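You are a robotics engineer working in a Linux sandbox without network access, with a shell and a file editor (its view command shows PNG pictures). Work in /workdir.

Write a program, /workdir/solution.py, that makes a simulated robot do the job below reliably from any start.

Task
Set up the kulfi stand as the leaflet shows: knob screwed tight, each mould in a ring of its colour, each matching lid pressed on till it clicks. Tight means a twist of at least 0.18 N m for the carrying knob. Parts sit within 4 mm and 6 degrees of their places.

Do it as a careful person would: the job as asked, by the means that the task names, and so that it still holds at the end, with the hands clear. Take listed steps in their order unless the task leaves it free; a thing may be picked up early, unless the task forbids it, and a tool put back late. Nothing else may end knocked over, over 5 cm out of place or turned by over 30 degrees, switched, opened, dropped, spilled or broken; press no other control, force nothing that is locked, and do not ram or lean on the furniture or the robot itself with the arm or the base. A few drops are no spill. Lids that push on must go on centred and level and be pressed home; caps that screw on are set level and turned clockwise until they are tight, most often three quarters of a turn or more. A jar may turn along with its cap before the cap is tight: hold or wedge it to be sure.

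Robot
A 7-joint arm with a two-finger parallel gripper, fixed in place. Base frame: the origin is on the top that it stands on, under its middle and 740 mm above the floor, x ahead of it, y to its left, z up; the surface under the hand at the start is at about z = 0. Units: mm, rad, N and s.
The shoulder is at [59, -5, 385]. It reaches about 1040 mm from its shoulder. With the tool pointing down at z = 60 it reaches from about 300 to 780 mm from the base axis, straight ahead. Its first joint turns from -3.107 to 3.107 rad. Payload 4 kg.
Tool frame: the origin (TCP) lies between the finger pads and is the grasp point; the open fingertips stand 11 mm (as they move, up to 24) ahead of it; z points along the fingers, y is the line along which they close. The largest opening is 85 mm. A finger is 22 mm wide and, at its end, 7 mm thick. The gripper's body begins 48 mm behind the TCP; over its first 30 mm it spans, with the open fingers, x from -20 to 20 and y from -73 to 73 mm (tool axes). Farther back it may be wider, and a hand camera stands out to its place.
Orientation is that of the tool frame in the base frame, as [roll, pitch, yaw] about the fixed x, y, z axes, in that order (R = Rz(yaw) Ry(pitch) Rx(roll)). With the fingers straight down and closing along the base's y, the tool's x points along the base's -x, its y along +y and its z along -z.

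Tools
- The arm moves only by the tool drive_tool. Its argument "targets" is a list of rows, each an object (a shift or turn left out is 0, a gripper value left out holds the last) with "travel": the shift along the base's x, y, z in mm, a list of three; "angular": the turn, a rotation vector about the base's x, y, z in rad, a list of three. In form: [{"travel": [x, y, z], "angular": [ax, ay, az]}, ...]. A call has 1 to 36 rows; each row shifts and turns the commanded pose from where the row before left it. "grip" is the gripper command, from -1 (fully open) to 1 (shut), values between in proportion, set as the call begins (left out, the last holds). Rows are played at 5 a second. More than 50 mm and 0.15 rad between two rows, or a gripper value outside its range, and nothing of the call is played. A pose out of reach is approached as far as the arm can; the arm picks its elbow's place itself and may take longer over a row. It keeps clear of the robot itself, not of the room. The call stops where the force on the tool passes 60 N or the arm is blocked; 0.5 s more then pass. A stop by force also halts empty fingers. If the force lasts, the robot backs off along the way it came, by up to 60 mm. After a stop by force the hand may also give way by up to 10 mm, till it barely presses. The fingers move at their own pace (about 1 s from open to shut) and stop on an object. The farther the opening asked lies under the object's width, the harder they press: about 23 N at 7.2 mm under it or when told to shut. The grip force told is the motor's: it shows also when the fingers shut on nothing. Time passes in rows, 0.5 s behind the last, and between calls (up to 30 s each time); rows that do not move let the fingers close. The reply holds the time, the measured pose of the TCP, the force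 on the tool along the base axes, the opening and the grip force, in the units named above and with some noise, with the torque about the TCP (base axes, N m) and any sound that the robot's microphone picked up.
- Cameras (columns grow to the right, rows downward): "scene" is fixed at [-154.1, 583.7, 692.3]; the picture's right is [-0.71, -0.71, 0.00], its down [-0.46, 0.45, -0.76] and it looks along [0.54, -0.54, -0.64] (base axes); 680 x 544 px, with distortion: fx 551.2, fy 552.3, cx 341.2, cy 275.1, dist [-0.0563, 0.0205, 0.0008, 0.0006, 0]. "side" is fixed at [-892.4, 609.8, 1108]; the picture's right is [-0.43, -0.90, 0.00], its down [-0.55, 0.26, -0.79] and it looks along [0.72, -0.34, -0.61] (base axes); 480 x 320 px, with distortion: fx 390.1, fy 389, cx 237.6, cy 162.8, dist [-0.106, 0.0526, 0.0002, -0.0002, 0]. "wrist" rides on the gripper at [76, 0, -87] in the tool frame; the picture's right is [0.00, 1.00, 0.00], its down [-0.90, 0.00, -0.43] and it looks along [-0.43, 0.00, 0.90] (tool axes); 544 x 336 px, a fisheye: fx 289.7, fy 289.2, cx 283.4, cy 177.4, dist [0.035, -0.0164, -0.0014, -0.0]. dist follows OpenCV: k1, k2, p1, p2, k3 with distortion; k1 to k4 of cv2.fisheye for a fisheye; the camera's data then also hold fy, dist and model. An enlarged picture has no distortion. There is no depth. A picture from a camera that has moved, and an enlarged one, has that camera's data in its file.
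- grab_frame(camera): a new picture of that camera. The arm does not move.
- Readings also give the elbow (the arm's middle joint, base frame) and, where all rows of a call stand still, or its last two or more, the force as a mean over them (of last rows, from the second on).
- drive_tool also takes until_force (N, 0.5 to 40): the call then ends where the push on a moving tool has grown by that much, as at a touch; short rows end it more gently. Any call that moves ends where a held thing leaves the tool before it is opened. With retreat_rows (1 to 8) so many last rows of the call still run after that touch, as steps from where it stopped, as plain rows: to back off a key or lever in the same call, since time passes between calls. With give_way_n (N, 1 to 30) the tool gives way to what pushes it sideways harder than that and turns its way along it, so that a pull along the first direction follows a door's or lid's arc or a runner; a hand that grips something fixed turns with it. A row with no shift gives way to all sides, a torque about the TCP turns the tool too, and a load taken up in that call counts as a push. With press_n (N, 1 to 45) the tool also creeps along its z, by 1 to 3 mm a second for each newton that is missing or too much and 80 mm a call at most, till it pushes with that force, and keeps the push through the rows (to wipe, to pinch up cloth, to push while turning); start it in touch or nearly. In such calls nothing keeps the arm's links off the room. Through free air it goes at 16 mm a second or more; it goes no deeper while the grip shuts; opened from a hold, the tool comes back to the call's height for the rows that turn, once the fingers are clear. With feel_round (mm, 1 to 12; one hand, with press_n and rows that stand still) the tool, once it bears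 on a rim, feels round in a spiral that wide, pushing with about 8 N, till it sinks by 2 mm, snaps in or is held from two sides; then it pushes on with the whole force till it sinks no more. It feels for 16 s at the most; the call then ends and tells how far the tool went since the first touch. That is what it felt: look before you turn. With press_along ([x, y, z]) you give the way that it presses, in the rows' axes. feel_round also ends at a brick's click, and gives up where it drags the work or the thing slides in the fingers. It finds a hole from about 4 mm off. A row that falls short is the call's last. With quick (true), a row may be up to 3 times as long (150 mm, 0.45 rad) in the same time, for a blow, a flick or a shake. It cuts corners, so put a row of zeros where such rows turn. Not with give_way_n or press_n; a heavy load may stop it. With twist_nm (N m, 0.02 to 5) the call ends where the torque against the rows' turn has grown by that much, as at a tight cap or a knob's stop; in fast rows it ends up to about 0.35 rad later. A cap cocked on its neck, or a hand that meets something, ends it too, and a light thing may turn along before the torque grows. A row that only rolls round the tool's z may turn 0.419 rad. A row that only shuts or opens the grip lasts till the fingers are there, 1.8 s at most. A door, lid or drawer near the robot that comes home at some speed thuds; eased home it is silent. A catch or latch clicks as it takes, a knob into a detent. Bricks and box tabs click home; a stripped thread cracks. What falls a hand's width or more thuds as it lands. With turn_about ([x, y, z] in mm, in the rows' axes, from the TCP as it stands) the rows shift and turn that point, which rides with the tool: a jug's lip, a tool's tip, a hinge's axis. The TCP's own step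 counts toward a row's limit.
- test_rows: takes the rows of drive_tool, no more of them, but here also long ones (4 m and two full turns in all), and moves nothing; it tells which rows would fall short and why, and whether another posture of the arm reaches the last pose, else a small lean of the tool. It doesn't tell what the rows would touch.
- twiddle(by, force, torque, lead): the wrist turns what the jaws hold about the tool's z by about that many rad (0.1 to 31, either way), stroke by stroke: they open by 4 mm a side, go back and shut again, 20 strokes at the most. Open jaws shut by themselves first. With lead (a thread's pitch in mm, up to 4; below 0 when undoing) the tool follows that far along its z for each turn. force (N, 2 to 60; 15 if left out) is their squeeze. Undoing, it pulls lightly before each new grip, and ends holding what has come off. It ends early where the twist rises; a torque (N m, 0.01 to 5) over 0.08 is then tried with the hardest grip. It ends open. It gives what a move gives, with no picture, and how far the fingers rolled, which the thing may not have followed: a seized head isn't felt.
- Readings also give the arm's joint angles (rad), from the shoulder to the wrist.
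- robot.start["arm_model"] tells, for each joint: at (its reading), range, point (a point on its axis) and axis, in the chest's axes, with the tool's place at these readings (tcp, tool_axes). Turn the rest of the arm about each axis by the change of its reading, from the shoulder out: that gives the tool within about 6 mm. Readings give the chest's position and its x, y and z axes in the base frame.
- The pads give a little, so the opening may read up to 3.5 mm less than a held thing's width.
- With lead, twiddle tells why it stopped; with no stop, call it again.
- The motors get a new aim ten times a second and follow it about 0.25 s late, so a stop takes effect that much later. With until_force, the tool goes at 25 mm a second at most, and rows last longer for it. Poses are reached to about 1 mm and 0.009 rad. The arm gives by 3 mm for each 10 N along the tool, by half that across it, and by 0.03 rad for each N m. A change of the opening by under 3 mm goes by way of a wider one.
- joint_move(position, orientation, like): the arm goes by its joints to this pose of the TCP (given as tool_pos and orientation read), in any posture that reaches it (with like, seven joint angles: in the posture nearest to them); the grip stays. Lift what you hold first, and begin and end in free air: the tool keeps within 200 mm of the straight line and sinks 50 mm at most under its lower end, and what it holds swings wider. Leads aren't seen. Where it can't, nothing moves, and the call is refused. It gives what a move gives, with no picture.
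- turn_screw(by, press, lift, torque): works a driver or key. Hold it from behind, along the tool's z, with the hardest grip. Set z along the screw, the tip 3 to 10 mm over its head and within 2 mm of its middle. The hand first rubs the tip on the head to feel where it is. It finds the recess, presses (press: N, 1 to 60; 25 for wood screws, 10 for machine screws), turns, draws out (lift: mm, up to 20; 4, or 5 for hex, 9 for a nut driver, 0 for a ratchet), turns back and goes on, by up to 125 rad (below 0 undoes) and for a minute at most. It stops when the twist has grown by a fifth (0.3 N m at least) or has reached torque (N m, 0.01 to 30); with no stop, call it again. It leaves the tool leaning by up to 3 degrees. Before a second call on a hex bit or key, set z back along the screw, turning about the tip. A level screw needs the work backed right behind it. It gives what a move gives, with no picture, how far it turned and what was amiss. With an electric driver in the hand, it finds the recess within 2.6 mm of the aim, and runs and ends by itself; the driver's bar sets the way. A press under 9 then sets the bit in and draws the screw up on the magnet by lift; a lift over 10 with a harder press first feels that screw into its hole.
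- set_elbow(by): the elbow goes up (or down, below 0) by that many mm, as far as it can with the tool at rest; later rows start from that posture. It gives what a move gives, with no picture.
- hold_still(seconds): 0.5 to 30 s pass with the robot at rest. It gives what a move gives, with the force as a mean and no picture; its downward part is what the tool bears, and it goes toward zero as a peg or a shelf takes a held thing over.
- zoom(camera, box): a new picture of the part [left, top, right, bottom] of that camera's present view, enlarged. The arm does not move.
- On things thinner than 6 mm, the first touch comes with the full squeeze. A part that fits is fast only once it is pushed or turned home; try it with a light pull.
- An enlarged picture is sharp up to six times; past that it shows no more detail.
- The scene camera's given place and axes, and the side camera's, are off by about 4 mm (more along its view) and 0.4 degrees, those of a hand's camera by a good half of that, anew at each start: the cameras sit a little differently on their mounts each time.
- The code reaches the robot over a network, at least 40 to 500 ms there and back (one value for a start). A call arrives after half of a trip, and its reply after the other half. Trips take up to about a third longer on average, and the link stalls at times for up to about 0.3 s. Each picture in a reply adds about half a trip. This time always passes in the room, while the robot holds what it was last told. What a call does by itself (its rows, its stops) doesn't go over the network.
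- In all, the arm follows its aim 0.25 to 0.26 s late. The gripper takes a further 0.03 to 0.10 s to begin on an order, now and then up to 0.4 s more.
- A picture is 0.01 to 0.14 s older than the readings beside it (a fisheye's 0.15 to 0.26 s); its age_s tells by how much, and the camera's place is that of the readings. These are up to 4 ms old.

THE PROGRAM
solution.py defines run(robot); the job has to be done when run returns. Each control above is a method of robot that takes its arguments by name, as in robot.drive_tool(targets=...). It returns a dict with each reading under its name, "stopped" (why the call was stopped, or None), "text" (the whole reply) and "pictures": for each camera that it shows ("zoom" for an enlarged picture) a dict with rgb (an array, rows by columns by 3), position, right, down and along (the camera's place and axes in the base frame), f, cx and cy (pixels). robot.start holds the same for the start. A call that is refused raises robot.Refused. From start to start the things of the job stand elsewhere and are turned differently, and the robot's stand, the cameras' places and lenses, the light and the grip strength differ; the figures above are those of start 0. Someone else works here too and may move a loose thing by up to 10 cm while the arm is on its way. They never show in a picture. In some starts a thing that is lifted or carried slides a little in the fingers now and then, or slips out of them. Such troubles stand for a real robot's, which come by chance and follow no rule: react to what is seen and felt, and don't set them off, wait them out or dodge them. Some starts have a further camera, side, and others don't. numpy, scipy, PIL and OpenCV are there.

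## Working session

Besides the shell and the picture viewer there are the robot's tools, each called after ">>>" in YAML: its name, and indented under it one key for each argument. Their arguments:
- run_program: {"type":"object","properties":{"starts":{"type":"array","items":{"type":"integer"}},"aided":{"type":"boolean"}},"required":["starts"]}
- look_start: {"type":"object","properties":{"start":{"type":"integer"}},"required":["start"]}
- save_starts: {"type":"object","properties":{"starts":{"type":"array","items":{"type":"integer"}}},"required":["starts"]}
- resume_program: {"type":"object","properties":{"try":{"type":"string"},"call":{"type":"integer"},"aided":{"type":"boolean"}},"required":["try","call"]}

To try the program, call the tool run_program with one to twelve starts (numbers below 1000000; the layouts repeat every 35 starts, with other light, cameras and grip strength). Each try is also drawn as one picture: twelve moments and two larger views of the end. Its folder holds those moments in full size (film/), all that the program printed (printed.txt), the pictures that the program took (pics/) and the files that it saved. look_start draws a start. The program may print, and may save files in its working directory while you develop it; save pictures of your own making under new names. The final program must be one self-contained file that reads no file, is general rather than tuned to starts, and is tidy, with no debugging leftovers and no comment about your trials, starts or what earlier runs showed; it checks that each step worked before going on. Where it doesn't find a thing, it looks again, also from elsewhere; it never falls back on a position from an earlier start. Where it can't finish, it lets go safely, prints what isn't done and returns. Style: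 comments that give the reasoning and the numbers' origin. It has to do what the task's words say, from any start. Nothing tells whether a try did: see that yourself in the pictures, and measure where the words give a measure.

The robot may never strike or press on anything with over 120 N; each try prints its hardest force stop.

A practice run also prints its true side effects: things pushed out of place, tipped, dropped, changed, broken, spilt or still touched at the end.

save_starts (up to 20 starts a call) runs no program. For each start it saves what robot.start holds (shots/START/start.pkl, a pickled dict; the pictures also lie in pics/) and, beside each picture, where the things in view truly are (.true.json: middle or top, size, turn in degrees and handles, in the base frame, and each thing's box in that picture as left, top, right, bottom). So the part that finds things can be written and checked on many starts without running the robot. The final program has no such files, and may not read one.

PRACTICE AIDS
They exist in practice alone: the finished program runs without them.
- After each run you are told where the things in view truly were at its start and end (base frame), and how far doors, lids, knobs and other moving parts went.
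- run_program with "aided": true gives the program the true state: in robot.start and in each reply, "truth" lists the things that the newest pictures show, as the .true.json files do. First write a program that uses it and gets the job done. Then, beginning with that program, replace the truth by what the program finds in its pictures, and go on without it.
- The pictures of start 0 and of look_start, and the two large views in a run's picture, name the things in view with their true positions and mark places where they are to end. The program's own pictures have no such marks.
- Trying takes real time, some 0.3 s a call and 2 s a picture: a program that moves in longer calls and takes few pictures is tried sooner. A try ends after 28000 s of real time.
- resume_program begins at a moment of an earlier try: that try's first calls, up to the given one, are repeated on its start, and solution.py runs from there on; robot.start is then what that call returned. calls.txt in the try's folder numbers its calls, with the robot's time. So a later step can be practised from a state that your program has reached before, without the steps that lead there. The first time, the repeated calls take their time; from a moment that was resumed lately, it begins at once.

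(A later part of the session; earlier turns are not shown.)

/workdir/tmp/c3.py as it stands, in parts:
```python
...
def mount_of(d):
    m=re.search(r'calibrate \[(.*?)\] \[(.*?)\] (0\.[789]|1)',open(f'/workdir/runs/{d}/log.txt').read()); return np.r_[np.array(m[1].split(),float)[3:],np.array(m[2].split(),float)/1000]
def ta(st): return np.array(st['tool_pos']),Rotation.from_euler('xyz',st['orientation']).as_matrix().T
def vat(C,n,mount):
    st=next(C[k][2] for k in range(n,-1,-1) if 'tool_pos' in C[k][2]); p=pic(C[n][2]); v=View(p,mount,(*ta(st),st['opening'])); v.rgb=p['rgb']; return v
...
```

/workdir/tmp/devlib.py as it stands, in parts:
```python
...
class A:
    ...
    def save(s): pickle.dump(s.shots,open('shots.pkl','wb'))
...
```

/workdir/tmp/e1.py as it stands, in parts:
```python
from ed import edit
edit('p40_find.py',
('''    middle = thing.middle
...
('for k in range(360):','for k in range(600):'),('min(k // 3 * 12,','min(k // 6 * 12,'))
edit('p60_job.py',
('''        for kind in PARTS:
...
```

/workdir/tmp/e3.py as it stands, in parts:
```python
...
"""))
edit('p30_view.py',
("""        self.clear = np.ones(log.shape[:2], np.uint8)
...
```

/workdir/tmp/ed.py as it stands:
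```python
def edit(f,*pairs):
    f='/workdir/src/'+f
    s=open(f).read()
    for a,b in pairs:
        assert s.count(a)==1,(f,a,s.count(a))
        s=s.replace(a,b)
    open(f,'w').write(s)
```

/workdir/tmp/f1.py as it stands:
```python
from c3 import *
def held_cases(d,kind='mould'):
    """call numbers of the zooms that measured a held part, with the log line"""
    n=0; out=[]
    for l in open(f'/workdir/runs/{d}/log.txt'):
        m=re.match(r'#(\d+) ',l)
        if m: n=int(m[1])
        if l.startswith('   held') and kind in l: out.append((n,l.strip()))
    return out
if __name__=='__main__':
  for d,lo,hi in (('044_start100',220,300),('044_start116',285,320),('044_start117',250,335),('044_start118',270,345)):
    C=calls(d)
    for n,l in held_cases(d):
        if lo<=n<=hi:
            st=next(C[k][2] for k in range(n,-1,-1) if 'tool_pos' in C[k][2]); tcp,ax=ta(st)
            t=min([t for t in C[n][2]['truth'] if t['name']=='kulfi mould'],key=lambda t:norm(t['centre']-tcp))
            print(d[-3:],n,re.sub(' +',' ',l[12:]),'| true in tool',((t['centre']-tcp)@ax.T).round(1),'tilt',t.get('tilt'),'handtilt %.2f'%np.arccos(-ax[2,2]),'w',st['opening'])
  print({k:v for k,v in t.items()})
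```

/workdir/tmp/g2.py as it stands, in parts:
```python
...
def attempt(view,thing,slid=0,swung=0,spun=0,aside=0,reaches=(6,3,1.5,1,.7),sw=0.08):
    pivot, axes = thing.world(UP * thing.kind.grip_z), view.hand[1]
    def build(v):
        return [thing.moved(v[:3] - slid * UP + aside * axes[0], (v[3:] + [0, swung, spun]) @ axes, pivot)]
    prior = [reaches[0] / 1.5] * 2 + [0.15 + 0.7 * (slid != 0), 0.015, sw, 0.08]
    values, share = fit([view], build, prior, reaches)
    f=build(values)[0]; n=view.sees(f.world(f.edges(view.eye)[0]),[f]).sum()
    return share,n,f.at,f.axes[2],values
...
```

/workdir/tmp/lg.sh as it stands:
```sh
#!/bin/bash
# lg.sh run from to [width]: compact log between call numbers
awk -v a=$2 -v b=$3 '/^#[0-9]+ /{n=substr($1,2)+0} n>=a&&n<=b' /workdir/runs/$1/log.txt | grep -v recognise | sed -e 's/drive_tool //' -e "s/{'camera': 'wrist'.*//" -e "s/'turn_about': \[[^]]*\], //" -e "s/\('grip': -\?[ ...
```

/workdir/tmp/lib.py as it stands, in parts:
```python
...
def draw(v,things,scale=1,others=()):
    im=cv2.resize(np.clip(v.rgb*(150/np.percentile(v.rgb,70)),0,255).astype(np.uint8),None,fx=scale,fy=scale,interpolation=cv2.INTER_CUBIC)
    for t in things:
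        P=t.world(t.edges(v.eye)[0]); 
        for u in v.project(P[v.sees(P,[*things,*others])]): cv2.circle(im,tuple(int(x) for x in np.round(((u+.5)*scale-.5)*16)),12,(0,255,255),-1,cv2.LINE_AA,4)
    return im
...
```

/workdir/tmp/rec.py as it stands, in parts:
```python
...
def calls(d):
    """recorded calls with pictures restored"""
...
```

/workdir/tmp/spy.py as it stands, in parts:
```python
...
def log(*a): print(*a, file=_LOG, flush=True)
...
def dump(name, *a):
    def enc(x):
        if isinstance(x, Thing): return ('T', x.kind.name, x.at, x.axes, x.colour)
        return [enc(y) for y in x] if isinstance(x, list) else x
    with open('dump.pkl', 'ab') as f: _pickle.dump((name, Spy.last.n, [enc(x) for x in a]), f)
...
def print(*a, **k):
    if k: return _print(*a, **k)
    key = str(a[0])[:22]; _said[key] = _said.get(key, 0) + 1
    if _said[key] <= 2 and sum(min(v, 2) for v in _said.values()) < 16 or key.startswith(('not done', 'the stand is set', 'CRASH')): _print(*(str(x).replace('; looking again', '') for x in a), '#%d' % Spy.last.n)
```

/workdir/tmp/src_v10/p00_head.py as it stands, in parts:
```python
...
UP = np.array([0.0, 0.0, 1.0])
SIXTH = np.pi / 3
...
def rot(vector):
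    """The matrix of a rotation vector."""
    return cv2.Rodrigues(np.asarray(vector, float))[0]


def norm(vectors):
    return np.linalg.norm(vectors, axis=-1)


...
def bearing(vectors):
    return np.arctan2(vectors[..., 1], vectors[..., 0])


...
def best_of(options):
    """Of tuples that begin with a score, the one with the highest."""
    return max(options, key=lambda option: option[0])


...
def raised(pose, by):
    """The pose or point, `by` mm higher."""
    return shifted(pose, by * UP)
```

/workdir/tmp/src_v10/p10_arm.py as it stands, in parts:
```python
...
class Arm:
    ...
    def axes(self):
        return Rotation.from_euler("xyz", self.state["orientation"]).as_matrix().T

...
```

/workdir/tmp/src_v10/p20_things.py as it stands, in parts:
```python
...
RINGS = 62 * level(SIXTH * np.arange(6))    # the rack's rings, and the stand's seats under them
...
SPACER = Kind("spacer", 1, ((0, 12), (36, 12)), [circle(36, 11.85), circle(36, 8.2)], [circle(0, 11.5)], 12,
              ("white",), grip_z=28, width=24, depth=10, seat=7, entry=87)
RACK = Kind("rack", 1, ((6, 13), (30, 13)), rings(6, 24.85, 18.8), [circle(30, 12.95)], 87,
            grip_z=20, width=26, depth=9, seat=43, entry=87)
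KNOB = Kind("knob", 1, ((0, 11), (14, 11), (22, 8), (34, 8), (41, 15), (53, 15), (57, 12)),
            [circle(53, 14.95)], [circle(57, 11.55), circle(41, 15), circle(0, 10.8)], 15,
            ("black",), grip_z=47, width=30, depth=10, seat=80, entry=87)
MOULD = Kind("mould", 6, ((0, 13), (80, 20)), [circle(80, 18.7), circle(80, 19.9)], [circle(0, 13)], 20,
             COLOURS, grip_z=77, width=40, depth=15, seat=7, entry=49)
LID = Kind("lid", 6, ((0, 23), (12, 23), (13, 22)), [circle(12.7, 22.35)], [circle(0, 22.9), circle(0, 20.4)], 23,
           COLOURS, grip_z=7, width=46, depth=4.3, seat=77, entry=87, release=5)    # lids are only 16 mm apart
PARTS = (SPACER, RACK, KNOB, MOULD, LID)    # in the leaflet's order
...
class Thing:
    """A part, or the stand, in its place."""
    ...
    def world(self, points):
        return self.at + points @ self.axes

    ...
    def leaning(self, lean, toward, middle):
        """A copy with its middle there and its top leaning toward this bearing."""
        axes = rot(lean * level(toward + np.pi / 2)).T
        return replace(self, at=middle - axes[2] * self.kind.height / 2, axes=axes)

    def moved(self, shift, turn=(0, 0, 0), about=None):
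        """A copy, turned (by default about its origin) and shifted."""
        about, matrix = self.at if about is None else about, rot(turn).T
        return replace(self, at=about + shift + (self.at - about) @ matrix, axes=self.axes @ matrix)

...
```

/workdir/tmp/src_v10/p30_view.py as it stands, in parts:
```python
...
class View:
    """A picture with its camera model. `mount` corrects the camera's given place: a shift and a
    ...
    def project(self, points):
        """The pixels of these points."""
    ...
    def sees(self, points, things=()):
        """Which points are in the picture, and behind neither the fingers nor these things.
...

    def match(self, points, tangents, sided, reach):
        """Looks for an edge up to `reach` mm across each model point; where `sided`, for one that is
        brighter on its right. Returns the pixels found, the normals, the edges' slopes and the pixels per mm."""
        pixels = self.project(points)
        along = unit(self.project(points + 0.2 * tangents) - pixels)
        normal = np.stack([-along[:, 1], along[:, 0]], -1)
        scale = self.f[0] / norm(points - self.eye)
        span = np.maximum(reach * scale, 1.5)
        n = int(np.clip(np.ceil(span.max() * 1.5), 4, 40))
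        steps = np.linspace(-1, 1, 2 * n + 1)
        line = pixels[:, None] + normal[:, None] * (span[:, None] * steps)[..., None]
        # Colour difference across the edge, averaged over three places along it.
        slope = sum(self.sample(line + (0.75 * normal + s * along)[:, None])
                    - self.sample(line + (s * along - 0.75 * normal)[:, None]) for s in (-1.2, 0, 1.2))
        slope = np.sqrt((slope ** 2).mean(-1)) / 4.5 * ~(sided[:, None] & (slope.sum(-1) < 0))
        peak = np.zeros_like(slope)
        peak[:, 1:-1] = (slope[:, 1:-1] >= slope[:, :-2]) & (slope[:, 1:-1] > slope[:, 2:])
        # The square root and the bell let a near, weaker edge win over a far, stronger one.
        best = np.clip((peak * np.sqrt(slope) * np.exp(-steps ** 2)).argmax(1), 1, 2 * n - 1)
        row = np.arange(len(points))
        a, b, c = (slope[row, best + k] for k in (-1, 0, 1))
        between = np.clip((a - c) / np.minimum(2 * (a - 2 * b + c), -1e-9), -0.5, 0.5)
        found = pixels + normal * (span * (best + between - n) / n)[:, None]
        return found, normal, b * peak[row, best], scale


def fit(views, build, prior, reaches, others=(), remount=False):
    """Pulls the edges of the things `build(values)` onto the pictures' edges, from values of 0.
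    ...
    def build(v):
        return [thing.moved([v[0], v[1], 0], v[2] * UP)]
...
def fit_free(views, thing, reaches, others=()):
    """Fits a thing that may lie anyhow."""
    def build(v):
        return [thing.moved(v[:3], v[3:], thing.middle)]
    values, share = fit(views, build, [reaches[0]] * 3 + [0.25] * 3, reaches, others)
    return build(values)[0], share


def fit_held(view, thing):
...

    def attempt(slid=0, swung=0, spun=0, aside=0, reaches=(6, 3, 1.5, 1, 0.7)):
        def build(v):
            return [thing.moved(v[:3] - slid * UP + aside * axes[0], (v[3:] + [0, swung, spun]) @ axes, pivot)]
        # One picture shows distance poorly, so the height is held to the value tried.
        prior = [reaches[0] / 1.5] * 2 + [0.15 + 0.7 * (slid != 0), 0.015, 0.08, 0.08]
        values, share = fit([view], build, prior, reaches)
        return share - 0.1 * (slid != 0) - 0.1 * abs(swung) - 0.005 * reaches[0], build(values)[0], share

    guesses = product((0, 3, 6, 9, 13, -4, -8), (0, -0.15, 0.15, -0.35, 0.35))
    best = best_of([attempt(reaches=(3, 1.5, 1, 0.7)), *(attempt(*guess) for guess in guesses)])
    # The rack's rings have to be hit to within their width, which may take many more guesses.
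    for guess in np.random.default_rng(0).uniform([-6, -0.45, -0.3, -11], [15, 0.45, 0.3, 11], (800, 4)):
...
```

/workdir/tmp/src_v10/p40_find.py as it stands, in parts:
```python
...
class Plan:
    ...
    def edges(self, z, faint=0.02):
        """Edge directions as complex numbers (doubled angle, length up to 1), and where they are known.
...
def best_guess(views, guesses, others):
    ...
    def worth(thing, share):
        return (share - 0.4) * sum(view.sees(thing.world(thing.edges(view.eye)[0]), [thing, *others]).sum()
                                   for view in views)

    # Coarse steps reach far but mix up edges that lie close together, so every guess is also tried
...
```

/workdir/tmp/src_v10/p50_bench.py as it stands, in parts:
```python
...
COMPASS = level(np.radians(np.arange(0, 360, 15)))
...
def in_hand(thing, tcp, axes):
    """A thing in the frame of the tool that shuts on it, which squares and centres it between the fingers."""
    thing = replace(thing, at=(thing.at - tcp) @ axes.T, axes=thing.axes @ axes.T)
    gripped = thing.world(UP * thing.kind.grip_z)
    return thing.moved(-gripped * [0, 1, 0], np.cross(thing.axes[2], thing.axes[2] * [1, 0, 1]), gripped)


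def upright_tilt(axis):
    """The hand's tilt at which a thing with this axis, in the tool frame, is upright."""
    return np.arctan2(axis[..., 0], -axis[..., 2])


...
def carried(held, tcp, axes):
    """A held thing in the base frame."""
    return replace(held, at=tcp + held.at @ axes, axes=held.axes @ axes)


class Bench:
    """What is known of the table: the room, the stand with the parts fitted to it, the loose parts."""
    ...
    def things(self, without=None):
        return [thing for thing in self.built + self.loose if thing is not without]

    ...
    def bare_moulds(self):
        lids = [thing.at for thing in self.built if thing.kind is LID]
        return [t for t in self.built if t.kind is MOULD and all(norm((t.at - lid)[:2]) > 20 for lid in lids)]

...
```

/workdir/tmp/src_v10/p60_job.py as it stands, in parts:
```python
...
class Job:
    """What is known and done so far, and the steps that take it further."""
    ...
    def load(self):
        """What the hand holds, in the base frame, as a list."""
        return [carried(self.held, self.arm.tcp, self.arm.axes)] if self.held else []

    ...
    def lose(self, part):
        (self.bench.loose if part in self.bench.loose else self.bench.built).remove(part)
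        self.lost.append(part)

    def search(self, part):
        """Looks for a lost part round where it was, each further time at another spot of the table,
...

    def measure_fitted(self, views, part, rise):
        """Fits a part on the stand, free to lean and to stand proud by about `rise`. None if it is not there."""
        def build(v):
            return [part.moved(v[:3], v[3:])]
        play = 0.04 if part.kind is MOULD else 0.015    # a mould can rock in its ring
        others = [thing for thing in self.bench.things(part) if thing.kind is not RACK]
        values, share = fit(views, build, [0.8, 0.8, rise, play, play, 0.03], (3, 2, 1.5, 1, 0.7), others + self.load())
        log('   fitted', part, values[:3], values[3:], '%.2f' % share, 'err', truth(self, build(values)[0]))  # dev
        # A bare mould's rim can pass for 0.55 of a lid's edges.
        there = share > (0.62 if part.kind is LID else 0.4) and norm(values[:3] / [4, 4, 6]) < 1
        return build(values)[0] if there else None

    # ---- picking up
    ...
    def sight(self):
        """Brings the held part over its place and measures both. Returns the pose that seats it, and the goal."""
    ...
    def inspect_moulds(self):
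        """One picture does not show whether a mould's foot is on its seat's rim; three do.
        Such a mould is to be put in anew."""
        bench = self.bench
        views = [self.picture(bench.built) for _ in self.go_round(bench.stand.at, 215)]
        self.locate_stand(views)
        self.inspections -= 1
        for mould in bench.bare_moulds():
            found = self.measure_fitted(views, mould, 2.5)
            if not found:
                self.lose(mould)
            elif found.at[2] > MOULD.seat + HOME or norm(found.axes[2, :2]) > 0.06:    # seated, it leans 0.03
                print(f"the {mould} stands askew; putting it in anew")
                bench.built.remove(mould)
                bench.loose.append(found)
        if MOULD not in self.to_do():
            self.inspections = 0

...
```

```bash
cd /workdir/tmp && cat > g7.py <<'EOF'
from f1 import *
import os, multiprocessing as mp
from g2 import attempt
import g2; del g2.CASES, g2.SEL, g2.z
INV={v:k for k,v in NAME.items()}
def cases(kind,every):
  out=[]; cnt=0
  for dd in sorted(glob.glob('/workdir/runs/03[478]_*')+glob.glob('/workdir/runs/044_*')):
    d=os.path.basename(dd)
    try: C=calls(d); M=mount_of(d)
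    except Exception as e: continue
    if not C[0][2].get('truth'): continue
    done=set()
    for n,l in held_cases(d,kind.name+' moved'):
        if n>=len(C) or not C[n][2].get('truth'): continue
        k=n
        while k>0 and not C[k][1].get('grip',0)>0.99: k-=1
        if k in done or k==0: continue
        done.add(k); j=k
        while j>0 and not C[j][2].get('truth'): j-=1
        tcp0,ax0=ta(C[k][2]); ms=[t for t in C[j][2]['truth'] if t['name']==INV[kind]]
        if not ms: continue
        t0=min(ms,key=lambda t:norm(t['centre']-tcp0)); h=kind.height/2
        if t0.get('tilt',0)>1 or abs(t0['centre'][2]-h)>2 or norm(t0['centre']-tcp0)>60: continue
        held=in_hand(Thing(kind,np.array(t0['centre'])-h*UP,rot(np.radians(t0['yaw'])*UP).T),tcp0,ax0)
        st=next(C[q][2] for q in range(n,-1,-1) if 'tool_pos' in C[q][2]); tcp,ax=ta(st)
        t=min([t for t in C[n][2]['truth'] if t['name']==INV[kind]],key=lambda t:norm(t['centre']-tcp))
        if norm(t['centre']-tcp)>80 or st['opening']<kind.width/2: continue
        mv=norm(t['centre']-carried(held,tcp,ax).middle); ht=upright_tilt(held.axes[2]); cnt+=1
        if mv>2 or t.get('tilt',0)>2 or cnt%every==0 or (abs(ht)>.3 and cnt%2): out.append(dict(d=d,n=n,kind=kind.name,pic=pic(C[n][2]),M=M,hand=(tcp,ax,st['opening']),at=held.at,axes=held.axes,centre=np.array(t['centre']),tilt=t.get('tilt',0),ht=ht,mv=mv))
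  print(kind.name,cnt,len(out),[(c['d'],c['n'],round(c['mv'],1),c['tilt']) for c in out if c['mv']>2 or c['tilt']>2]); return out
KN={k.name:k for k in PARTS}
SEL=cases(LID,12)+cases(SPACER,4)+cases(KNOB,4)+cases(RACK,4)
MOVES=[(0,0),(5,0),(0,.07),(0,-.15)]
def job(a):
    i,m=a; c=SEL[i]; kind=KN[c['kind']]; v=View(c['pic'],c['M'],c['hand']); th=carried(Thing(kind,c['at'],c['axes']),*c['hand'][:2]); R={}
    th=th.moved(m[0]*UP,-m[1]*c['hand'][1][1],th.world(UP*kind.grip_z))
    R['tight']=attempt(v,th,reaches=(3,1.5,1,.7),sw=0.012)
    R['loose']=attempt(v,th,reaches=(3,1.5,1,.7))
    for g in product((0,3,6,9,13,-4,-8),(0,-.15,.15,-.35,.35)): R[g]=attempt(v,th,*g)
    return dict(d=c['d'],n=c['n'],kind=c['kind'],h=kind.height,ht=c['ht'],mv=c['mv'],m=m,centre=c['centre'],tilt=c['tilt'],R=R)
if __name__=='__main__':
    t=time.time()
    with mp.Pool(2) as P: res=P.map(job,list(product(range(len(SEL)),MOVES)),chunksize=2)
    pickle.dump(res,open('g7.pkl','wb')); print(len(res),time.time()-t)
EOF
OMP_NUM_THREADS=1 OPENBLAS_NUM_THREADS=1 timeout 570 python3 g7.py; cat > g8.py <<'EOF'
import pickle,numpy as np
res=pickle.load(open('g7.pkl','rb')); norm=np.linalg.norm
M=pickle.load(open('g4.pkl','rb'))
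for r in M: r.update(kind='mould+' if r['ht']>.05 else 'mould',h=80)
res+=M
def now(k,s,n,n0): return -9 if k=='tight' else s-(0.015 if k=='loose' else 0.1*(k[0]!=0)+0.1*abs(k[1])+0.03)
def mk(pl,ps,pw):
    def f(k,s,n,n0):
        pen=0 if k=='tight' else pl if k=='loose' else pl+0.015+ps*(k[0]!=0)+pw*abs(k[1])
        return s*min(1,n/n0)-pen
    return f
for name,f in [('now',now)]+[(a,mk(*a)) for a in [(.068,.1,.1),(.068,.07,.1),(.1,.05,.1),(.1,.03,.1),(.085,.05,.1)]]:
    row=[]
    for kind in ('mould+','mould','lid','spacer','knob','rack'):
      row.append(kind)
      for m in dict.fromkeys(r['m'] for r in res if r['kind']==kind):
        E=[]
        for r in res:
            if r['m']==m and r['kind']==kind:
                k=max(r['R'],key=lambda k:f(k,*r['R'][k][:2],r['R']['tight'][1])); at,ax=r['R'][k][2:4]; e=at+ax*r['h']/2-r['centre']; lean=np.degrees(np.arccos(min(ax[2],1)))
                E.append(norm(e[:2])>2.2 or abs(e[2])>2.5 or abs(lean-r['tilt'])>3)
        row.append('%2d'%sum(E))
      row.append('/%d|'%len(E))
    print('%-19s'%(name,),*row)
EOF
python3 g8.py
```

```text
lid 228 34 [('034_start41', 328, np.float64(5.6), 0), ('034_start43', 372, np.float64(1.9), 4), ('037_start40', 312, np.float64(5.7), 0), ('037_start44', 253, np.float64(4.6), 0), ('037_start50', 482, np.float64(44.1), 4), ('037_start68', 529, np.float64(3.9), 0), ('038_start37', 366, np.float64(11.6), 0), ('044_start118', 414, np.float64(5.6), 0)]
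spacer 38 10 []
knob 39 9 []
rack 38 10 [('034_start45', 55, np.float64(10.9), 16), ('034_start50', 58, np.float64(16.1), 20)]
252 103.12096452713013
now                 mould+  6 23 18 15  9 21 /25| mould  0 21 15  1  0 11 /39| lid  2  3  2  2 /34| spacer  0  4  0  0 /10| knob  0  0  0  0 /9| rack  2  2  2  2 /10|
(0.068, 0.1, 0.1)   mould+  2 23 19 15 16 21 /25| mould  0 33 24  0  1  6 /39| lid  2  3  2  2 /34| spacer  0  4  0  1 /10| knob  0  0  0  0 /9| rack  2  2  2  2 /10|
(0.068, 0.07, 0.1)  mould+  2 22 18 15 16 21 /25| mould  0 24 15  0  1  3 /39| lid  2  3  2  2 /34| spacer  0  0  0  1 /10| knob  0  0  0  0 /9| rack  2  2  2  2 /10|
(0.1, 0.05, 0.1)    mould+  2 23 18 16 16 21 /25| mould  0 28 16  1  1  3 /39| lid  2  3  3  3 /34| spacer  0  0  0  2 /10| knob  0  0  0  0 /9| rack  2  2  3  2 /10|
(0.1, 0.03, 0.1)    mould+  2 22 17 17 16 21 /25| mould  0 21 13  3  2  3 /39| lid  2  3  3  5 /34| spacer  0  0  0  3 /10| knob  0  0  0  0 /9| rack  2  2  3  2 /10|
(0.085, 0.05, 0.1)  mould+  2 22 17 16 16 21 /25| mould  0 22 14  1  1  3 /39| lid  2  3  3  3 /34| spacer  0  0  0  2 /10| knob  0  0  0  0 /9| rack  2  2  2  2 /10|
```

```bash
cd /workdir/tmp && python3 - <<'EOF'
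from ed import edit
edit('p30_view.py',
("""    def match(self, points, tangents, sided, reach):""",
'''    def count(self, thing, others=()):
        """How many of a thing's edge points are in sight."""
        return self.sees(thing.world(thing.edges(self.eye)[0]), [thing, *others]).sum()

    def match(self, points, tangents, sided, reach):'''),
("""aside=0, reaches=(6, 3, 1.5, 1, 0.7)):""","""aside=0, reaches=(6, 3, 1.5, 1, 0.7), play=0.08):"""),
("""0.015, 0.08, 0.08]
        values, share = fit([view], build, prior, reaches)
        return share - 0.1 * (slid != 0) - 0.1 * abs(swung) - 0.005 * reaches[0], build(values)[0], share

    guesses = product((0, 3, 6, 9, 13, -4, -8), (0, -0.15, 0.15, -0.35, 0.35))
    best = best_of([attempt(reaches=(3, 1.5, 1, 0.7)), *(attempt(*guess) for guess in guesses)])
""","""0.015, play, 0.08]
        values, share = fit([view], build, prior, reaches)
        (found,) = build(values)
        # A mould seen along its axis can hide its own foot; edges hidden by a move count as missed.
        merit = share * min(1, view.count(found) / max(view.count(thing), 1))
        return merit - 0.07 * (slid != 0) - 0.1 * abs(swung) - 0.005 * reaches[0] - play, found, share

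    unmoved = [attempt(reaches=(3, 1.5, 1, 0.7), play=play) for play in (0.012, 0.08)]
    guesses = product((0, 3, 6, 9, 13, -4, -8), (0, -0.15, 0.15, -0.35, 0.35))
    best = best_of(unmoved + [attempt(*guess) for guess in guesses])
"""))
edit('p40_find.py',("""        return (share - 0.4) * sum(view.sees(thing.world(thing.edges(view.eye)[0]), [thing, *others]).sum()
                                   for view in views)
""","""        return (share - 0.4) * sum(view.count(thing, others) for view in views)
"""))
EOF
python3 - <<'EOF'
import glob,re,numpy as np
S=[]
for f in sorted(glob.glob('/workdir/runs/03[478]_*/log.txt')+glob.glob('/workdir/runs/044_*/log.txt')):
    L=open(f).read().split('\n'); n=0
    for i,l in enumerate(L):
        m=re.match(r'#(\d+) ',l)
        if m: n=int(m[1])
        if l.startswith('   fitted') and 'mould' in l and (L[i-1].startswith('   fitted') or L[i+1].startswith('   fitted')):
            m=re.search(r'\] (\d\.\d\d) err (.*)',l); S.append((float(m[1]),f.split('/')[3],n,re.sub(' +',' ',l[10:])))
print(len(S),np.percentile([s[0] for s in S],[1,5,25,50,75]))
for s in sorted(S)[:12]: print(*s[1:])
EOF
./ev.sh 044_start116 300 999 | head -30
```

```text
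247 [0.6122 0.69   0.78   0.82   0.85  ]
044_start116 354 yellow mould [-0.05 0.07 -0.56] [-0. -0.01 0. ] 0.48 err [0.6, -0.6, -2.6]
037_start44 243 yellow mould [-0.5 0.21 -2.05] [0.01 0.02] 0.57 err [0.5, -0.0, -2.1]
034_start39 269 green mould [ 0.1 0.14 -0.46] [-0.01 0.01] 0.58 err [-1.0, -0.9, -0.5]
034_start39 269 green mould [-0.33 0.66 -0.34] [-0. -0.01] 0.65 err [0.0, -0.8, -0.3]
034_start48 302 green mould [-0.83 -0.36 -1.52] [-0.01 0.01] 0.65 err [0.8, -0.5, -1.5]
038_start47 419 pink mould [-0.2 -0.1 0.1] [-0. -0.01] 0.65 err [0.4, 0.6, 0.1]
037_start35 325 yellow mould [ 0.13 0.15 -0.2 ] [0.01 0.01] 0.67 err [-0.4, 0.7, -0.2]
038_start47 419 yellow mould [-0.33 -0.02 0.21] [0.01 0.01] 0.67 err [-0.5, 0.5, 0.2]
038_start53 336 green mould [-0.67 0.19 0.06] [ 0.01 -0. ] 0.67 err [-0.2, -0.3, 0.1]
038_start53 336 yellow mould [ 0.1 0.11 -0.12] [0.01 0.01] 0.67 err [-0.8, -0.4, -0.1]
037_start35 274 yellow mould [ 0.17 -0.02 0.13] [0.01 0. ] 0.68 err [-0.4, 0.5, 0.1]
034_start43 263 yellow mould [-0.29 -0.09 -0.24] [-0. 0.01] 0.69 err [-0.8, -0.9, -0.2]
#312 peck at 37.3
#315 peck at 38.3
#319 peck at 36.1
#322 peck at 37.2
#326 peck at 36.8
#333 pick green mould [ 711.16 -297. 0. ] merit -0. [ 709. -294. 83. 2. -0. 0. ]
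#454 ! the yellow lid did not go home
#465 ! the yellow lid did not go home
#474 ! the yellow lid did not go home
#475 set down yellow lid -0.0 6 [ 424. -322. 0. ] 20. [ 428. -328. 33. -0. -0. 0. ]
#492 close [ 424.8 -323. 6. ] ([ 425.52, -324.23, 6.85]), [-0.01, 0.01, 1. ]), 0.95, ([-0.5, -0.2, -0.1], {centre: [426.0, -324.0, 7.0], tilt: 0, 
#517 ! the yellow lid did not go home
#532 ! the yellow lid is not to be seen in its place
#546 close [475.63 -67. 79. ] ([483.44, -79.87, 107.82]), [ 0.32, 0.93, -0.18]), 0.52, ([-8.6, -10.9, 21.8], {centre: [492.0, -69.0, 86.0], tilt: 17, 
#552 close [521.63 -65. 37. ] ([517.18, -52.17, 24.71]), [-0.92, -0.38, 0.03]), 0.52, ([25.2, 16.8, -61.3], {centre: [492.0, -69.0, 86.0], tilt: 17, 
#558 close [479.63 -47. 31. ] ([478.97, -49.04, 37.24]), [-0.43, 0. , -0.04]), 0.50, ([-13.0, 20.0, -48.8], {centre: [492.0, -69.0, 86.0], tilt: 17, 
#558 ! the yellow lid is not near [496. -70.]
#572 close [495.63 -69. 83. ] ([499.19, -74.62, 101.75]), [-0.94, 0.33, -0.03]), 0.48, ([7.2, -5.6, 15.7], {centre: [492.0, -69.0, 86.0], tilt: 17, 
#572 ! the yellow lid is not near [ 366. -123.]
#586 close [505.79 -48. 23. ] ([505.66, -47.84, 23.39]), [ 0.33, 0.94, -0.02]), 0.51, ([13.7, 21.2, -62.6], {centre: [492.0, -69.0, 86.0], tilt: 17, 
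#592 close [527.79 -46. 55. ] ([526.67, -51.21, 58.54]), [1. , 0.01, 0.01]), 0.39, ([34.7, 17.8, -27.5], {centre: [492.0, -69.0, 86.0], tilt: 17, 
#598 close [545.79 -66. 121. ] ([539.12, -64.57, 103.15]), [-0. , -0.04, 1. ]), 0.28, ([47.1, 4.4, 17.1], {centre: [492.0, -69.0, 86.0], tilt: 17, 
#598 ! the yellow lid is not near [738. -55.]
#606 ! the yellow lid is not near [308. 217.]
#615 ! the yellow lid is not near [ 589. -428.]
#629 close [446.31 19. 67. ] ([462.74, -0.73, 24. ]), [-0.31, -0.95, 0.09]), 0.44, ([0.7, 18.3, -59.4], {centre: [462.0, -19.0, 84.0], tilt: 0, 
#629 ! the yellow lid is not near [650. 338.]
#637 ! the yellow lid is not near [ 90. -329.]
#651 close [ 308.59 -471. 23. ] ([ 306.34, -471.88, 6.06]), [-0. , -0.05, 0.99]), 0.11, ([-117.7, -335.9, -77.9], {centre: [424.0, -136.0, 84.0], tilt: 0, 
#651 ! the yellow lid is not near [ 255. -652.]
```

```bash
cd /workdir/tmp && ./lg.sh 044_start116 305 332 230 | cut -c1-230; ./lg.sh 044_start116 348 354 200 | grep -v drive; ./lg.sh 044_start116 444 454 200
```

```text
#305 zoom 
   held yellow mould moved [-7.81 -0.04 -0.89] axis [0.07 0.01 0.03] 0.90 err [-4.4, 0.6, -2.4]
   stand [442.78 -77.4    0.  ] 12.3 0.67 truth [-0.2, 0.6, -0.5, 0.3]
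#306 {until_force: 6, n: 7, d: [2.1, -0.0, -49.6]} t 587.1 [502.8, -64.6, 138.7] F [-1.0, 0.1, -0.9] Mz -0.01 w 38.6  
#307 {n: 1, d: [-0.7, 0.4, 0.1]} t 588.2 [502.1, -63.5, 138.6] F [-0.7, -0.3, -0.7] Mz 0.02 w 38.6  
#308 {n: 1, d: [-0.2, -0.3, 0.2]} t 589.3 [502.3, -63.5, 138.6] F [0.2, 1.2, -0.3] Mz 0.0 w 38.6  
#309 {n: 1, d: [-0.4, -0.3, 0.2]} t 590.3 [502.9, -64.6, 139.7] F [-0.2, -0.3, 0.1] Mz -0.02 w 38.6  
#310 {n: 1, d: [-0.8, 0.4, -0.6]} t 591.3 [501.4, -64.3, 138.4] F [0.4, -0.3, 0.6] Mz -0.03 w 38.6  
#311 {n: 1, d: [0.3, 0.2, 0.4]} t 592.4 [501.6, -64.3, 138.3] F [-0.5, -0.3, 0.9] Mz 0.02 w 38.6  
#312 {until_force: 4, n: 3, d: [0.0, 0.0, -50.4]} t 593.8 [501.7, -64.3, 131.2] F [-1.0, -0.6, 1.4] Mz -0.01 w 38.6 stopped in row 1: the force on the tool changed by as much as was asked; the commanded pose now lies on the rows l
   peck at 37.3
#313 {n: 1, d: [0.0, 0.0, 5.0]} t 594.9 [502.0, -64.4, 136.0] F [-0.1, -0.6, 0.1] Mz 0.02 w 38.6  
#314 {n: 1, d: [1.2, 0.3, -0.0]} t 595.9 [503.6, -64.5, 136.8] F [-0.8, -0.2, -0.2] Mz 0.02 w 38.6  
#315 {until_force: 4, n: 2, d: [0.0, 0.0, -48.9]} t 597.3 [502.9, -64.6, 132.2] F [-0.3, 0.3, 1.0] Mz -0.01 w 38.6 stopped in row 1: the force on the tool changed by as much as was asked; the commanded pose now lies on the rows li
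   peck at 38.3
#316 {n: 1, d: [0.0, 0.0, 5.0]} t 598.3 [503.2, -64.4, 137.3] F [0.3, -1.1, -0.5] Mz -0.02 w 38.6  
#317 {n: 1, d: [-2.4, 0.3, -0.0]} t 599.3 [500.7, -63.8, 137.1] F [-0.2, -0.3, -0.5] Mz 0.02 w 38.6  
#318 {n: 1, d: [-0.5, -0.2, 0.1]} t 600.3 [500.0, -64.5, 136.9] F [0.4, 0.7, -0.5] Mz 0.02 w 38.6  
#319 {until_force: 4, n: 2, d: [0.0, 0.0, -49.0]} t 601.8 [500.4, -64.5, 130.0] F [-0.6, 0.7, 0.1] Mz -0.01 w 38.6 stopped in row 1: the force on the tool changed by as much as was asked; the commanded pose now lies on the rows li
   peck at 36.1
#320 {n: 1, d: [0.0, 0.0, 5.0]} t 602.9 [500.1, -64.6, 135.1] F [-0.5, 0.4, -0.4] Mz -0.01 w 38.6  
#321 {n: 1, d: [1.9, 1.7, -0.0]} t 604.0 [502.3, -62.1, 135.8] F [-0.4, 0.3, -0.7] Mz 0.0 w 38.6  
#322 {until_force: 4, n: 2, d: [0.0, 0.0, -47.9]} t 605.3 [502.1, -62.2, 131.1] F [-0.7, 0.9, 1.0] Mz 0.02 w 38.6 stopped in row 1: the force on the tool changed by as much as was asked; the commanded pose now lies on the rows lin
   peck at 37.2
#323 {n: 1, d: [0.0, 0.0, 5.0]} t 606.4 [501.2, -62.6, 137.0] F [-0.3, 0.3, 0.7] Mz -0.02 w 38.6  
#324 {n: 1, d: [-0.3, -2.2, -0.0]} t 607.4 [501.4, -64.3, 136.6] F [0.1, -0.1, -0.5] Mz 0.0 w 38.6  
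#325 {n: 1, d: [-0.3, -1.0, 0.3]} t 608.7 [501.2, -65.8, 136.5] F [0.6, 0.7, 0.3] Mz -0.01 w 38.6  
#326 {until_force: 4, n: 2, d: [0.0, 0.0, -48.6]} t 610.1 [500.8, -65.3, 130.7] F [-0.9, -0.3, -0.8] Mz 0.03 w 38.6 stopped in row 1: the force on the tool changed by as much as was asked; the commanded pose now lies on the rows l
   peck at 36.8
#327 {n: 1, d: [0.0, 0.0, 5.0]} t 611.2 [500.8, -64.7, 136.0] F [0.6, 0.1, 0.7] Mz 0.0 w 38.6  
#328 {n: 1, d: [-0.0, 1.7, -0.0]} t 612.2 [500.9, -63.4, 135.7] F [-0.2, 0.0, 0.6] Mz 0.0 w 38.6  
#329 {n: 1, d: [-0.1, 0.8, 0.2]} t 613.2 [500.4, -62.5, 135.8] F [-0.2, 0.3, -0.5] Mz -0.02 w 38.6  
#330 {until_force: 4, n: 2, d: [0.0, 0.0, -47.9]} t 616.1 [499.3, -63.5, 94.5] F [-0.3, -0.6, 0.5] Mz 0.01 w 38.2 stopped in row 2: the force on the tool changed by as much as was asked; the commanded pose now lies on the rows lin
   inserted 0.6 
#331 {grip: -0.12, n: 1, } t 617.4 [499.2, -63.5, 94.3] F [1.1, -0.2, 0.0] Mz -0.02 w 48.4  
#332 {n: 5, d: [0.0, 0.0, 67.7]} t 619.2 [499.1, -63.3, 161.0] F [0.2, -0.1, 0.3] Mz -0.01 w 48.4  
#348 zoom 
   stand [442.22 -77.6    0.  ] 12.0 0.59 truth [-0.8, 0.4, -0.5, -0.0]
   fitted green mould [ 0.29 -0.21  0.22] [0.01 0.   0.  ] 0.81 err [-0.8, 0.1, 0.2]
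   done green mould clicked False truth ([-0.8, 0.1, 0.2], {centre: [402.0, -32.0, 47.0], yaw: -51.0, tilt: 0, foot_top_z: [7.0, 87.0]})
#349 {n: 7, d: [43.1, -47.9, 73.5]} t 657.9 [442.6, -75.8, 236.0] F [0.4, 1.4, -0.7] Mz 0.02 w 48.9  
#350 zoom 
#351 {n: 18, d: [-0.4, -1.8, -41.0]} t 662.9 [443.1, -78.4, 194.5] F [-0.4, 0.0, 0.8] Mz 0.02 w 48.9  
#352 zoom 
#353 {n: 18, d: [-0.9, 0.8, 20.5]} t 668.0 [442.1, -76.7, 216.6] F [0.5, -0.1, 0.2] Mz 0.0 w 48.9  
#354 zoom 
   stand [442.35 -77.9    0.  ] 12.3 0.61 truth [-0.7, 0.1, -0.5, 0.3]
   fitted yellow mould [-0.52 -0.06 -0.07] [-0. -0. -0.] 0.76 err [-0.8, -0.0, -0.1]
   fitted pink mould [-0.26  0.12 -0.18] [-0.   -0.01  0.  ] 0.78 err [-0.2, -0.7, -0.2]
   fitted pink mould [-0.41  0.43 -0.28] [-0.01  0.01  0.  ] 0.76 err [-0.6, -1.2, -0.3]
   fitted green mould [-0.22  0.05 -0.18] [ 0.01 -0.    0.  ] 0.76 err [-0.4, -0.2, -0.2]
   fitted yellow mould [-0.05  0.07 -0.56] [-0.   -0.01  0.  ] 0.48 err [0.6, -0.6, -2.6]
   fitted green mould [ 0.18 -0.81  0.01] [-0.    0.01  0.  ] 0.77 err [-0.8, -0.7, 0.0]
pick green lid [ 517.76 -244.79    0.  ] merit 25.2 [ 517.76 -244.79   24.47   -2.06    0.      0.  ]
#444 {until_force: 6, n: 1, d: [-0.8, 0.0, -14.1]} t 857.2 [793.5, -207.4, 26.2] F [-0.1, 0.5, 0.6] Mz 0.01 w 64.0  
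#445 {grip: 1.0, n: 1, } t 859.1 [793.7, -207.6, 27.0] F [-0.1, 0.6, 1.3] Mz 0.01 w 45.5  
#446 {n: 3, d: [0.0, 0.0, 18.0]} t 860.6 [793.8, -208.4, 44.6] F [0.5, 0.0, 0.8] Mz 0.0 w 45.5  
place yellow lid [503.06 -64.89  77.  ] merit 8.9 [504.04 -58.19 104.     1.43  -0.36   0.  ]
#447 {n: 11, d: [-293.4, 125.5, 128.4]} t 863.7 [500.2, -81.9, 172.6] F [-0.3, 0.1, 0.2] Mz -0.01 w 45.5  
#448 zoom 
   held yellow lid moved [ 0.12 -0.15 -0.  ] axis [-0.01 -0.    0.01] 0.96 err [-1.0, -0.6, 0.1]
   stand [442.51 -77.53   0.  ] 12.2 0.62 truth [-0.5, 0.5, -0.5, 0.2]
   fitted yellow mould [-0.  -0.2  0. ] [ 0.01 -0.02  0.  ] 0.51 err [0.5, -1.1, -2.0]
#449 {until_force: 6, n: 7, d: [2.9, 23.5, -55.7]} t 869.6 [503.5, -59.1, 116.7] F [-0.7, -0.8, 0.2] Mz 0.01 w 45.5  
#450 {n: 1, d: [-0.3, 0.4, 0.2]} t 870.7 [503.6, -59.2, 116.9] F [-0.1, -1.1, -0.2] Mz -0.03 w 45.5  
#451 {n: 1, d: [-0.4, 0.5, 0.0]} t 871.8 [503.0, -58.2, 118.0] F [-0.6, -0.1, 0.1] Mz 0.02 w 45.5  
#452 {n: 1, d: [0.1, -0.2, -0.7]} t 872.8 [503.0, -58.3, 117.1] F [-0.6, 1.3, -0.2] Mz -0.02 w 45.5  
#453 {until_force: 4, n: 1, d: [0.0, 0.0, -19.2]} t 874.1 [503.8, -58.3, 115.4] F [0.0, -0.3, 1.2] Mz 0.02 w 45.5 stopped in row 1: the force on the tool changed by as much as was asked; the commanded
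   feel at 11.5
#454 {press_n: 10, feel_round: 4, press_along: [0, 0, -1], n: 3, } t 891.6 [503.3, -64.0, 114.0] F [-0.7, 2.9, 8.3] Mz -0.02 w 45.5  {the tool went since the first touch: [-0.5, -5.6, -0.8]}
   inserted 10.0 
TROUBLE the yellow lid did not go home
```

```bash
cd /workdir/tmp && cat > g9.py <<'EOF'
from f1 import *
d='044_start116'; C=calls(d); M=mount_of(d)
ns=[n for n in range(345,355) if C[n][0]=='zoom']; V=[vat(C,n,M) for n in ns]; print(ns)
T=C[ns[-1]][2]['truth']; print([(t['centre'],t.get('tilt')) for t in T if t['name']=='kulfi mould'])
TH=things(T)
t=max([t for t in T if t['name']=='kulfi mould'],key=lambda t:t.get('tilt',0))
stand=TH[0]; spot=min(stand.world(RINGS),key=lambda p:norm((p-t['centre'])[:2])); part=Thing(MOULD,raised(spot*[1,1,0],7))
others=[x for x in TH if x.kind is not RACK and norm(x.middle-t['centre'])>5]
R=[]
for b in SIXTH*np.arange(6):
    f,s=fit_free(V,part.leaning(0.12,b,raised(part.middle,3)),(3,2,1.5,1,.7),others); R.append((s,f)); print('%.2f'%s,f.middle-t['centre'],f.axes[2],f.at-part.at)
f=best_of(R)[1]; ims=[]
for v in V:
    im=draw(v,[f],2,others); p=v.project(f.middle)*2; x,y=p.astype(int); x=np.clip(x,190,im.shape[1]-190); y=np.clip(y,190,im.shape[0]-190); ims.append(im[y-190:y+190,x-190:x+190])
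Image.fromarray(np.hstack(ims)).save('v.png')
EOF
timeout 200 python3 g9.py
```

```text
[348, 350, 352, 354]
[([484.0, -124.0, 47.0], 0), ([382.0, -91.0, 47.0], 0), ([424.0, -135.0, 47.0], 0), ([402.0, -32.0, 47.0], 0), ([502.0, -64.0, 49.0], 8), ([461.0, -18.0, 47.0], 0)]
0.40 [ 0.33 -0.56 -0.78] [ 0.14 -0.    0.99] [-6.84  0.72  1.61]
0.43 [ 0.08 -1.   -1.47] [0.07 0.04 1.  ] [-4.32 -1.59  0.66]
0.44 [ 1.5  -1.07 -0.56] [-0.06  0.11  0.99] [ 2.28 -4.29  1.75]
0.64 [ 0.68 -0.55 -1.07] [-0.14  0.01  0.99] [4.52 0.16 1.3 ]
0.44 [ 1.51  0.99 -0.31] [-0.05 -0.13  0.99] [1.96 7.23 2.07]
0.43 [ 0.51 -0.61 -1.26] [ 0.06 -0.12  0.99] [-3.48  5.17  1.08]
```

```bash
cd /workdir/tmp && python3 - <<'EOF'
from ed import edit
edit('p60_job.py',
('''    def measure_fitted(self, views, part, rise):
        """Fits a part on the stand, free to lean and to stand proud by about `rise`. None if it is not there."""
        def build(v):
            return [part.moved(v[:3], v[3:])]
        play = 0.04 if part.kind is MOULD else 0.015    # a mould can rock in its ring
        others = [thing for thing in self.bench.things(part) if thing.kind is not RACK]
        values, share = fit(views, build, [0.8, 0.8, rise, play, play, 0.03], (3, 2, 1.5, 1, 0.7), others + self.load())
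        log('   fitted', part, values[:3], values[3:], '%.2f' % share, 'err', truth(self, build(values)[0]))  # dev
        # A bare mould's rim can pass for 0.55 of a lid's edges.
        there = share > (0.62 if part.kind is LID else 0.4) and norm(values[:3] / [4, 4, 6]) < 1
        return build(values)[0] if there else None
''','''    def measure_fitted(self, views, part, rise, guesses=()):
        """Fits a part on the stand, free to lean and to stand proud by about `rise`; other guesses
        at its pose have to fit clearly better. None if it is not there."""
        play = 0.04 if part.kind is MOULD else 0.015    # a mould can rock in its ring
        others = [thing for thing in self.bench.things(part) if thing.kind is not RACK] + self.load()

        def attempt(guess):
            def build(v):
                return [guess.moved(v[:3], v[3:])]
            values, share = fit(views, build, [0.8, 0.8, rise, play, play, 0.03], (3, 2, 1.5, 1, 0.7), others)
            return share - 0.05 * (guess is not part), values, build(values)[0]

        share, values, found = best_of(map(attempt, [part, *guesses]))
        log('   fitted', part, values[:3], found.axes[2], '%.2f' % share, 'err', truth(self, found))  # dev
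        # A bare mould's rim can pass for 0.55 of a lid's edges.
        there = share > (0.62 if part.kind is LID else 0.4) and norm(values[:3] / [4, 4, 6]) < 1
        return found if there else None
'''),
('''            found = self.measure_fitted(views, mould, 2.5)
            if not found:
                self.lose(mould)
''','''            # On the rim it leans against its ring, too far for a fit that begins upright.
            askew = [mould.leaning(0.13, toward, raised(mould.middle, 2)) for toward in bearing(COMPASS[::3])]
            found = self.measure_fitted(views, mould, 2.5, askew)
            if not found:
                self.lose(mould)
'''))
EOF
cat > g10.py <<'EOF'
from f1 import *
def truth(*a): return ''
import lib; lib.truth=truth
OUT=[]
lib.log=lambda *a: OUT.append(a)
for f in sorted(glob.glob('/workdir/runs/044_*/log.txt')+glob.glob('/workdir/runs/03[47]_start[34]*/log.txt')):
    d=f.split('/')[3]; L=open(f).read().split('\n'); n=0; ns=[]
    for i,l in enumerate(L):
        m=re.match(r'#(\d+) ',l)
        if m: n=int(m[1])
        if l.startswith('   fitted') and 'mould' in l and L[i+1].startswith('   fitted') and n not in ns: ns.append(n)
    if not ns: continue
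    C=calls(d); M=mount_of(d)
    for n in ns[:2]:
        Z=[k for k in range(n,0,-1) if C[k][0]=='zoom'][:3]; V=[vat(C,k,M) for k in Z]; T=C[n][2]['truth']; TH=things(T); stand=TH[0]
        job=Job.__new__(Job); job.held=None; job.bench=Bench(None,stand); job.bench.built=[t for t in TH if norm((t.at-stand.at)[:2])<80 and t.at[2]<100]
        row=[]
        for m in job.bench.bare_moulds():
            m.at=raised(min(stand.world(RINGS),key=lambda p:norm((p-m.at)[:2]))*[1,1,0],7)
            askew=[m.leaning(0.13,toward,raised(m.middle,2)) for toward in bearing(COMPASS[::3])]
            g=job.measure_fitted(V,m,2.5,askew); t=min([t for t in T if t['name']=='kulfi mould'],key=lambda t:norm(t['centre']-m.middle))
            row.append('None' if not g else '%s %.1f %.2f%s'%(OUT[-1][4],g.at[2]-7,norm(g.axes[2,:2]),' T%d'%t['tilt'] if t.get('tilt',0)>1 else ''))
        print(d,n,' | '.join(row))
EOF
timeout 500 python3 g10.py
```

```text
034_start39 269 0.57 -0.6 0.01 | 0.70 -0.3 0.01 | 0.75 -0.3 0.01 | 0.64 -0.3 0.01 | 0.69 0.1 0.00 | 0.76 -0.2 0.02
034_start41 302 0.81 0.1 0.03 | 0.83 0.1 0.01 | 0.81 0.0 0.01 | 0.84 0.0 0.01 | 0.84 -0.0 0.01 | 0.84 0.0 0.01
034_start43 263 0.83 -0.3 0.00 | 0.72 -0.3 0.01 | 0.79 -0.5 0.02 | 0.76 -0.7 0.01 | 0.79 -0.3 0.00 | 0.81 -0.4 0.00
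034_start46 256 0.84 -0.1 0.01 | 0.79 -0.0 0.02 | 0.84 -0.1 0.02 | 0.87 -0.1 0.02 | 0.86 0.2 0.00 | 0.87 0.1 0.01
034_start48 302 0.82 0.0 0.02 | 0.75 -0.2 0.02 | 0.81 -0.1 0.01 | 0.73 -0.2 0.04 | 0.81 -0.0 0.01 | 0.79 -0.2 0.02
037_start35 274 0.73 0.2 0.01 | 0.66 0.2 0.01 | 0.76 0.2 0.02 | 0.78 0.1 0.01 | 0.78 0.3 0.01 | 0.78 0.3 0.02
037_start35 325 0.68 -0.0 0.01 | 0.79 0.2 0.00 | 0.74 0.3 0.02 | 0.76 0.3 0.01
037_start36 307 0.77 -0.2 0.02 | 0.75 -0.1 0.01 | 0.78 -0.3 0.02 | 0.70 -0.4 0.02 | 0.77 -0.3 0.00 | 0.79 -0.3 0.01
037_start40 250 0.75 -0.6 0.03 | 0.83 -0.3 0.01 | 0.84 0.2 0.01 | 0.89 -0.1 0.01 | 0.82 0.3 0.01 | 0.86 -0.2 0.01
037_start44 243 0.73 -0.6 0.01 | 0.63 -0.3 0.00 | 0.75 -0.9 0.01 | 0.69 -0.6 0.01 | 0.68 -0.8 0.00 | 0.76 -0.9 0.00
037_start45 259 0.83 -0.9 0.02 | 0.89 -0.4 0.01 | 0.86 -0.7 0.02 | 0.87 -0.6 0.01 | 0.81 -1.1 0.03 | 0.84 -0.6 0.02
044_start100 357 0.75 -0.0 0.07 | 0.82 0.0 0.01 | 0.87 -0.0 0.02 | 0.88 0.0 0.01 | 0.87 0.2 0.01 | 0.92 0.1 0.01
044_start112 261 0.79 0.1 0.03 | 0.85 0.1 0.03 | 0.82 0.0 0.01 | 0.81 0.1 0.01 | 0.82 0.1 0.00 | 0.85 -0.0 0.02
044_start113 273 0.76 -0.3 0.01 | 0.67 -0.6 0.07 | 0.77 -0.3 0.01 | 0.75 -0.3 0.03 | 0.79 -0.1 0.01 | 0.76 -0.3 0.01
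044_start114 247 0.84 -0.4 0.02 | 0.75 -0.3 0.02 | 0.89 -0.3 0.01 | 0.86 -0.4 0.01 | 0.83 -0.3 0.01 | 0.82 -0.5 0.02
044_start115 396 0.79 -0.3 0.03 | 0.77 -0.1 0.01 | 0.83 -0.2 0.01 | 0.84 -0.0 0.02 | 0.82 -0.2 0.03 | 0.83 0.1 0.03
044_start116 354 0.77 -0.2 0.01 | 0.76 -0.1 0.00 | 0.75 -0.4 0.01 | 0.73 -0.0 0.02 | 0.59 1.2 0.15 T8 | 0.79 -0.2 0.01
044_start117 418 0.82 -0.2 0.01 | 0.85 -0.4 0.01 | 0.86 -0.6 0.00 | 0.80 -0.4 0.01 | 0.86 -0.3 0.01 | 0.85 -0.3 0.01
044_start118 405 0.72 -1.4 0.01 | 0.89 0.4 0.01 | 0.89 0.2 0.01 | 0.87 0.4 0.01 | 0.90 0.3 0.01 | 0.85 0.3 0.01
044_start119 269 0.83 -0.4 0.01 | 0.68 -0.0 0.07 | 0.79 -0.2 0.01 | 0.80 -0.5 0.01 | 0.82 -0.5 0.01 | 0.75 -0.3 0.03
044_start121 264 0.83 0.2 0.01 | 0.85 0.4 0.00 | 0.89 0.5 0.02 | 0.86 0.4 0.00 | 0.88 0.4 0.00 | 0.83 -0.1 0.01
044_start122 254 0.84 0.7 0.02 | 0.83 0.6 0.01 | 0.82 0.3 0.01 | 0.78 0.5 0.02 | 0.76 -0.8 0.03 | 0.77 0.4 0.02
```

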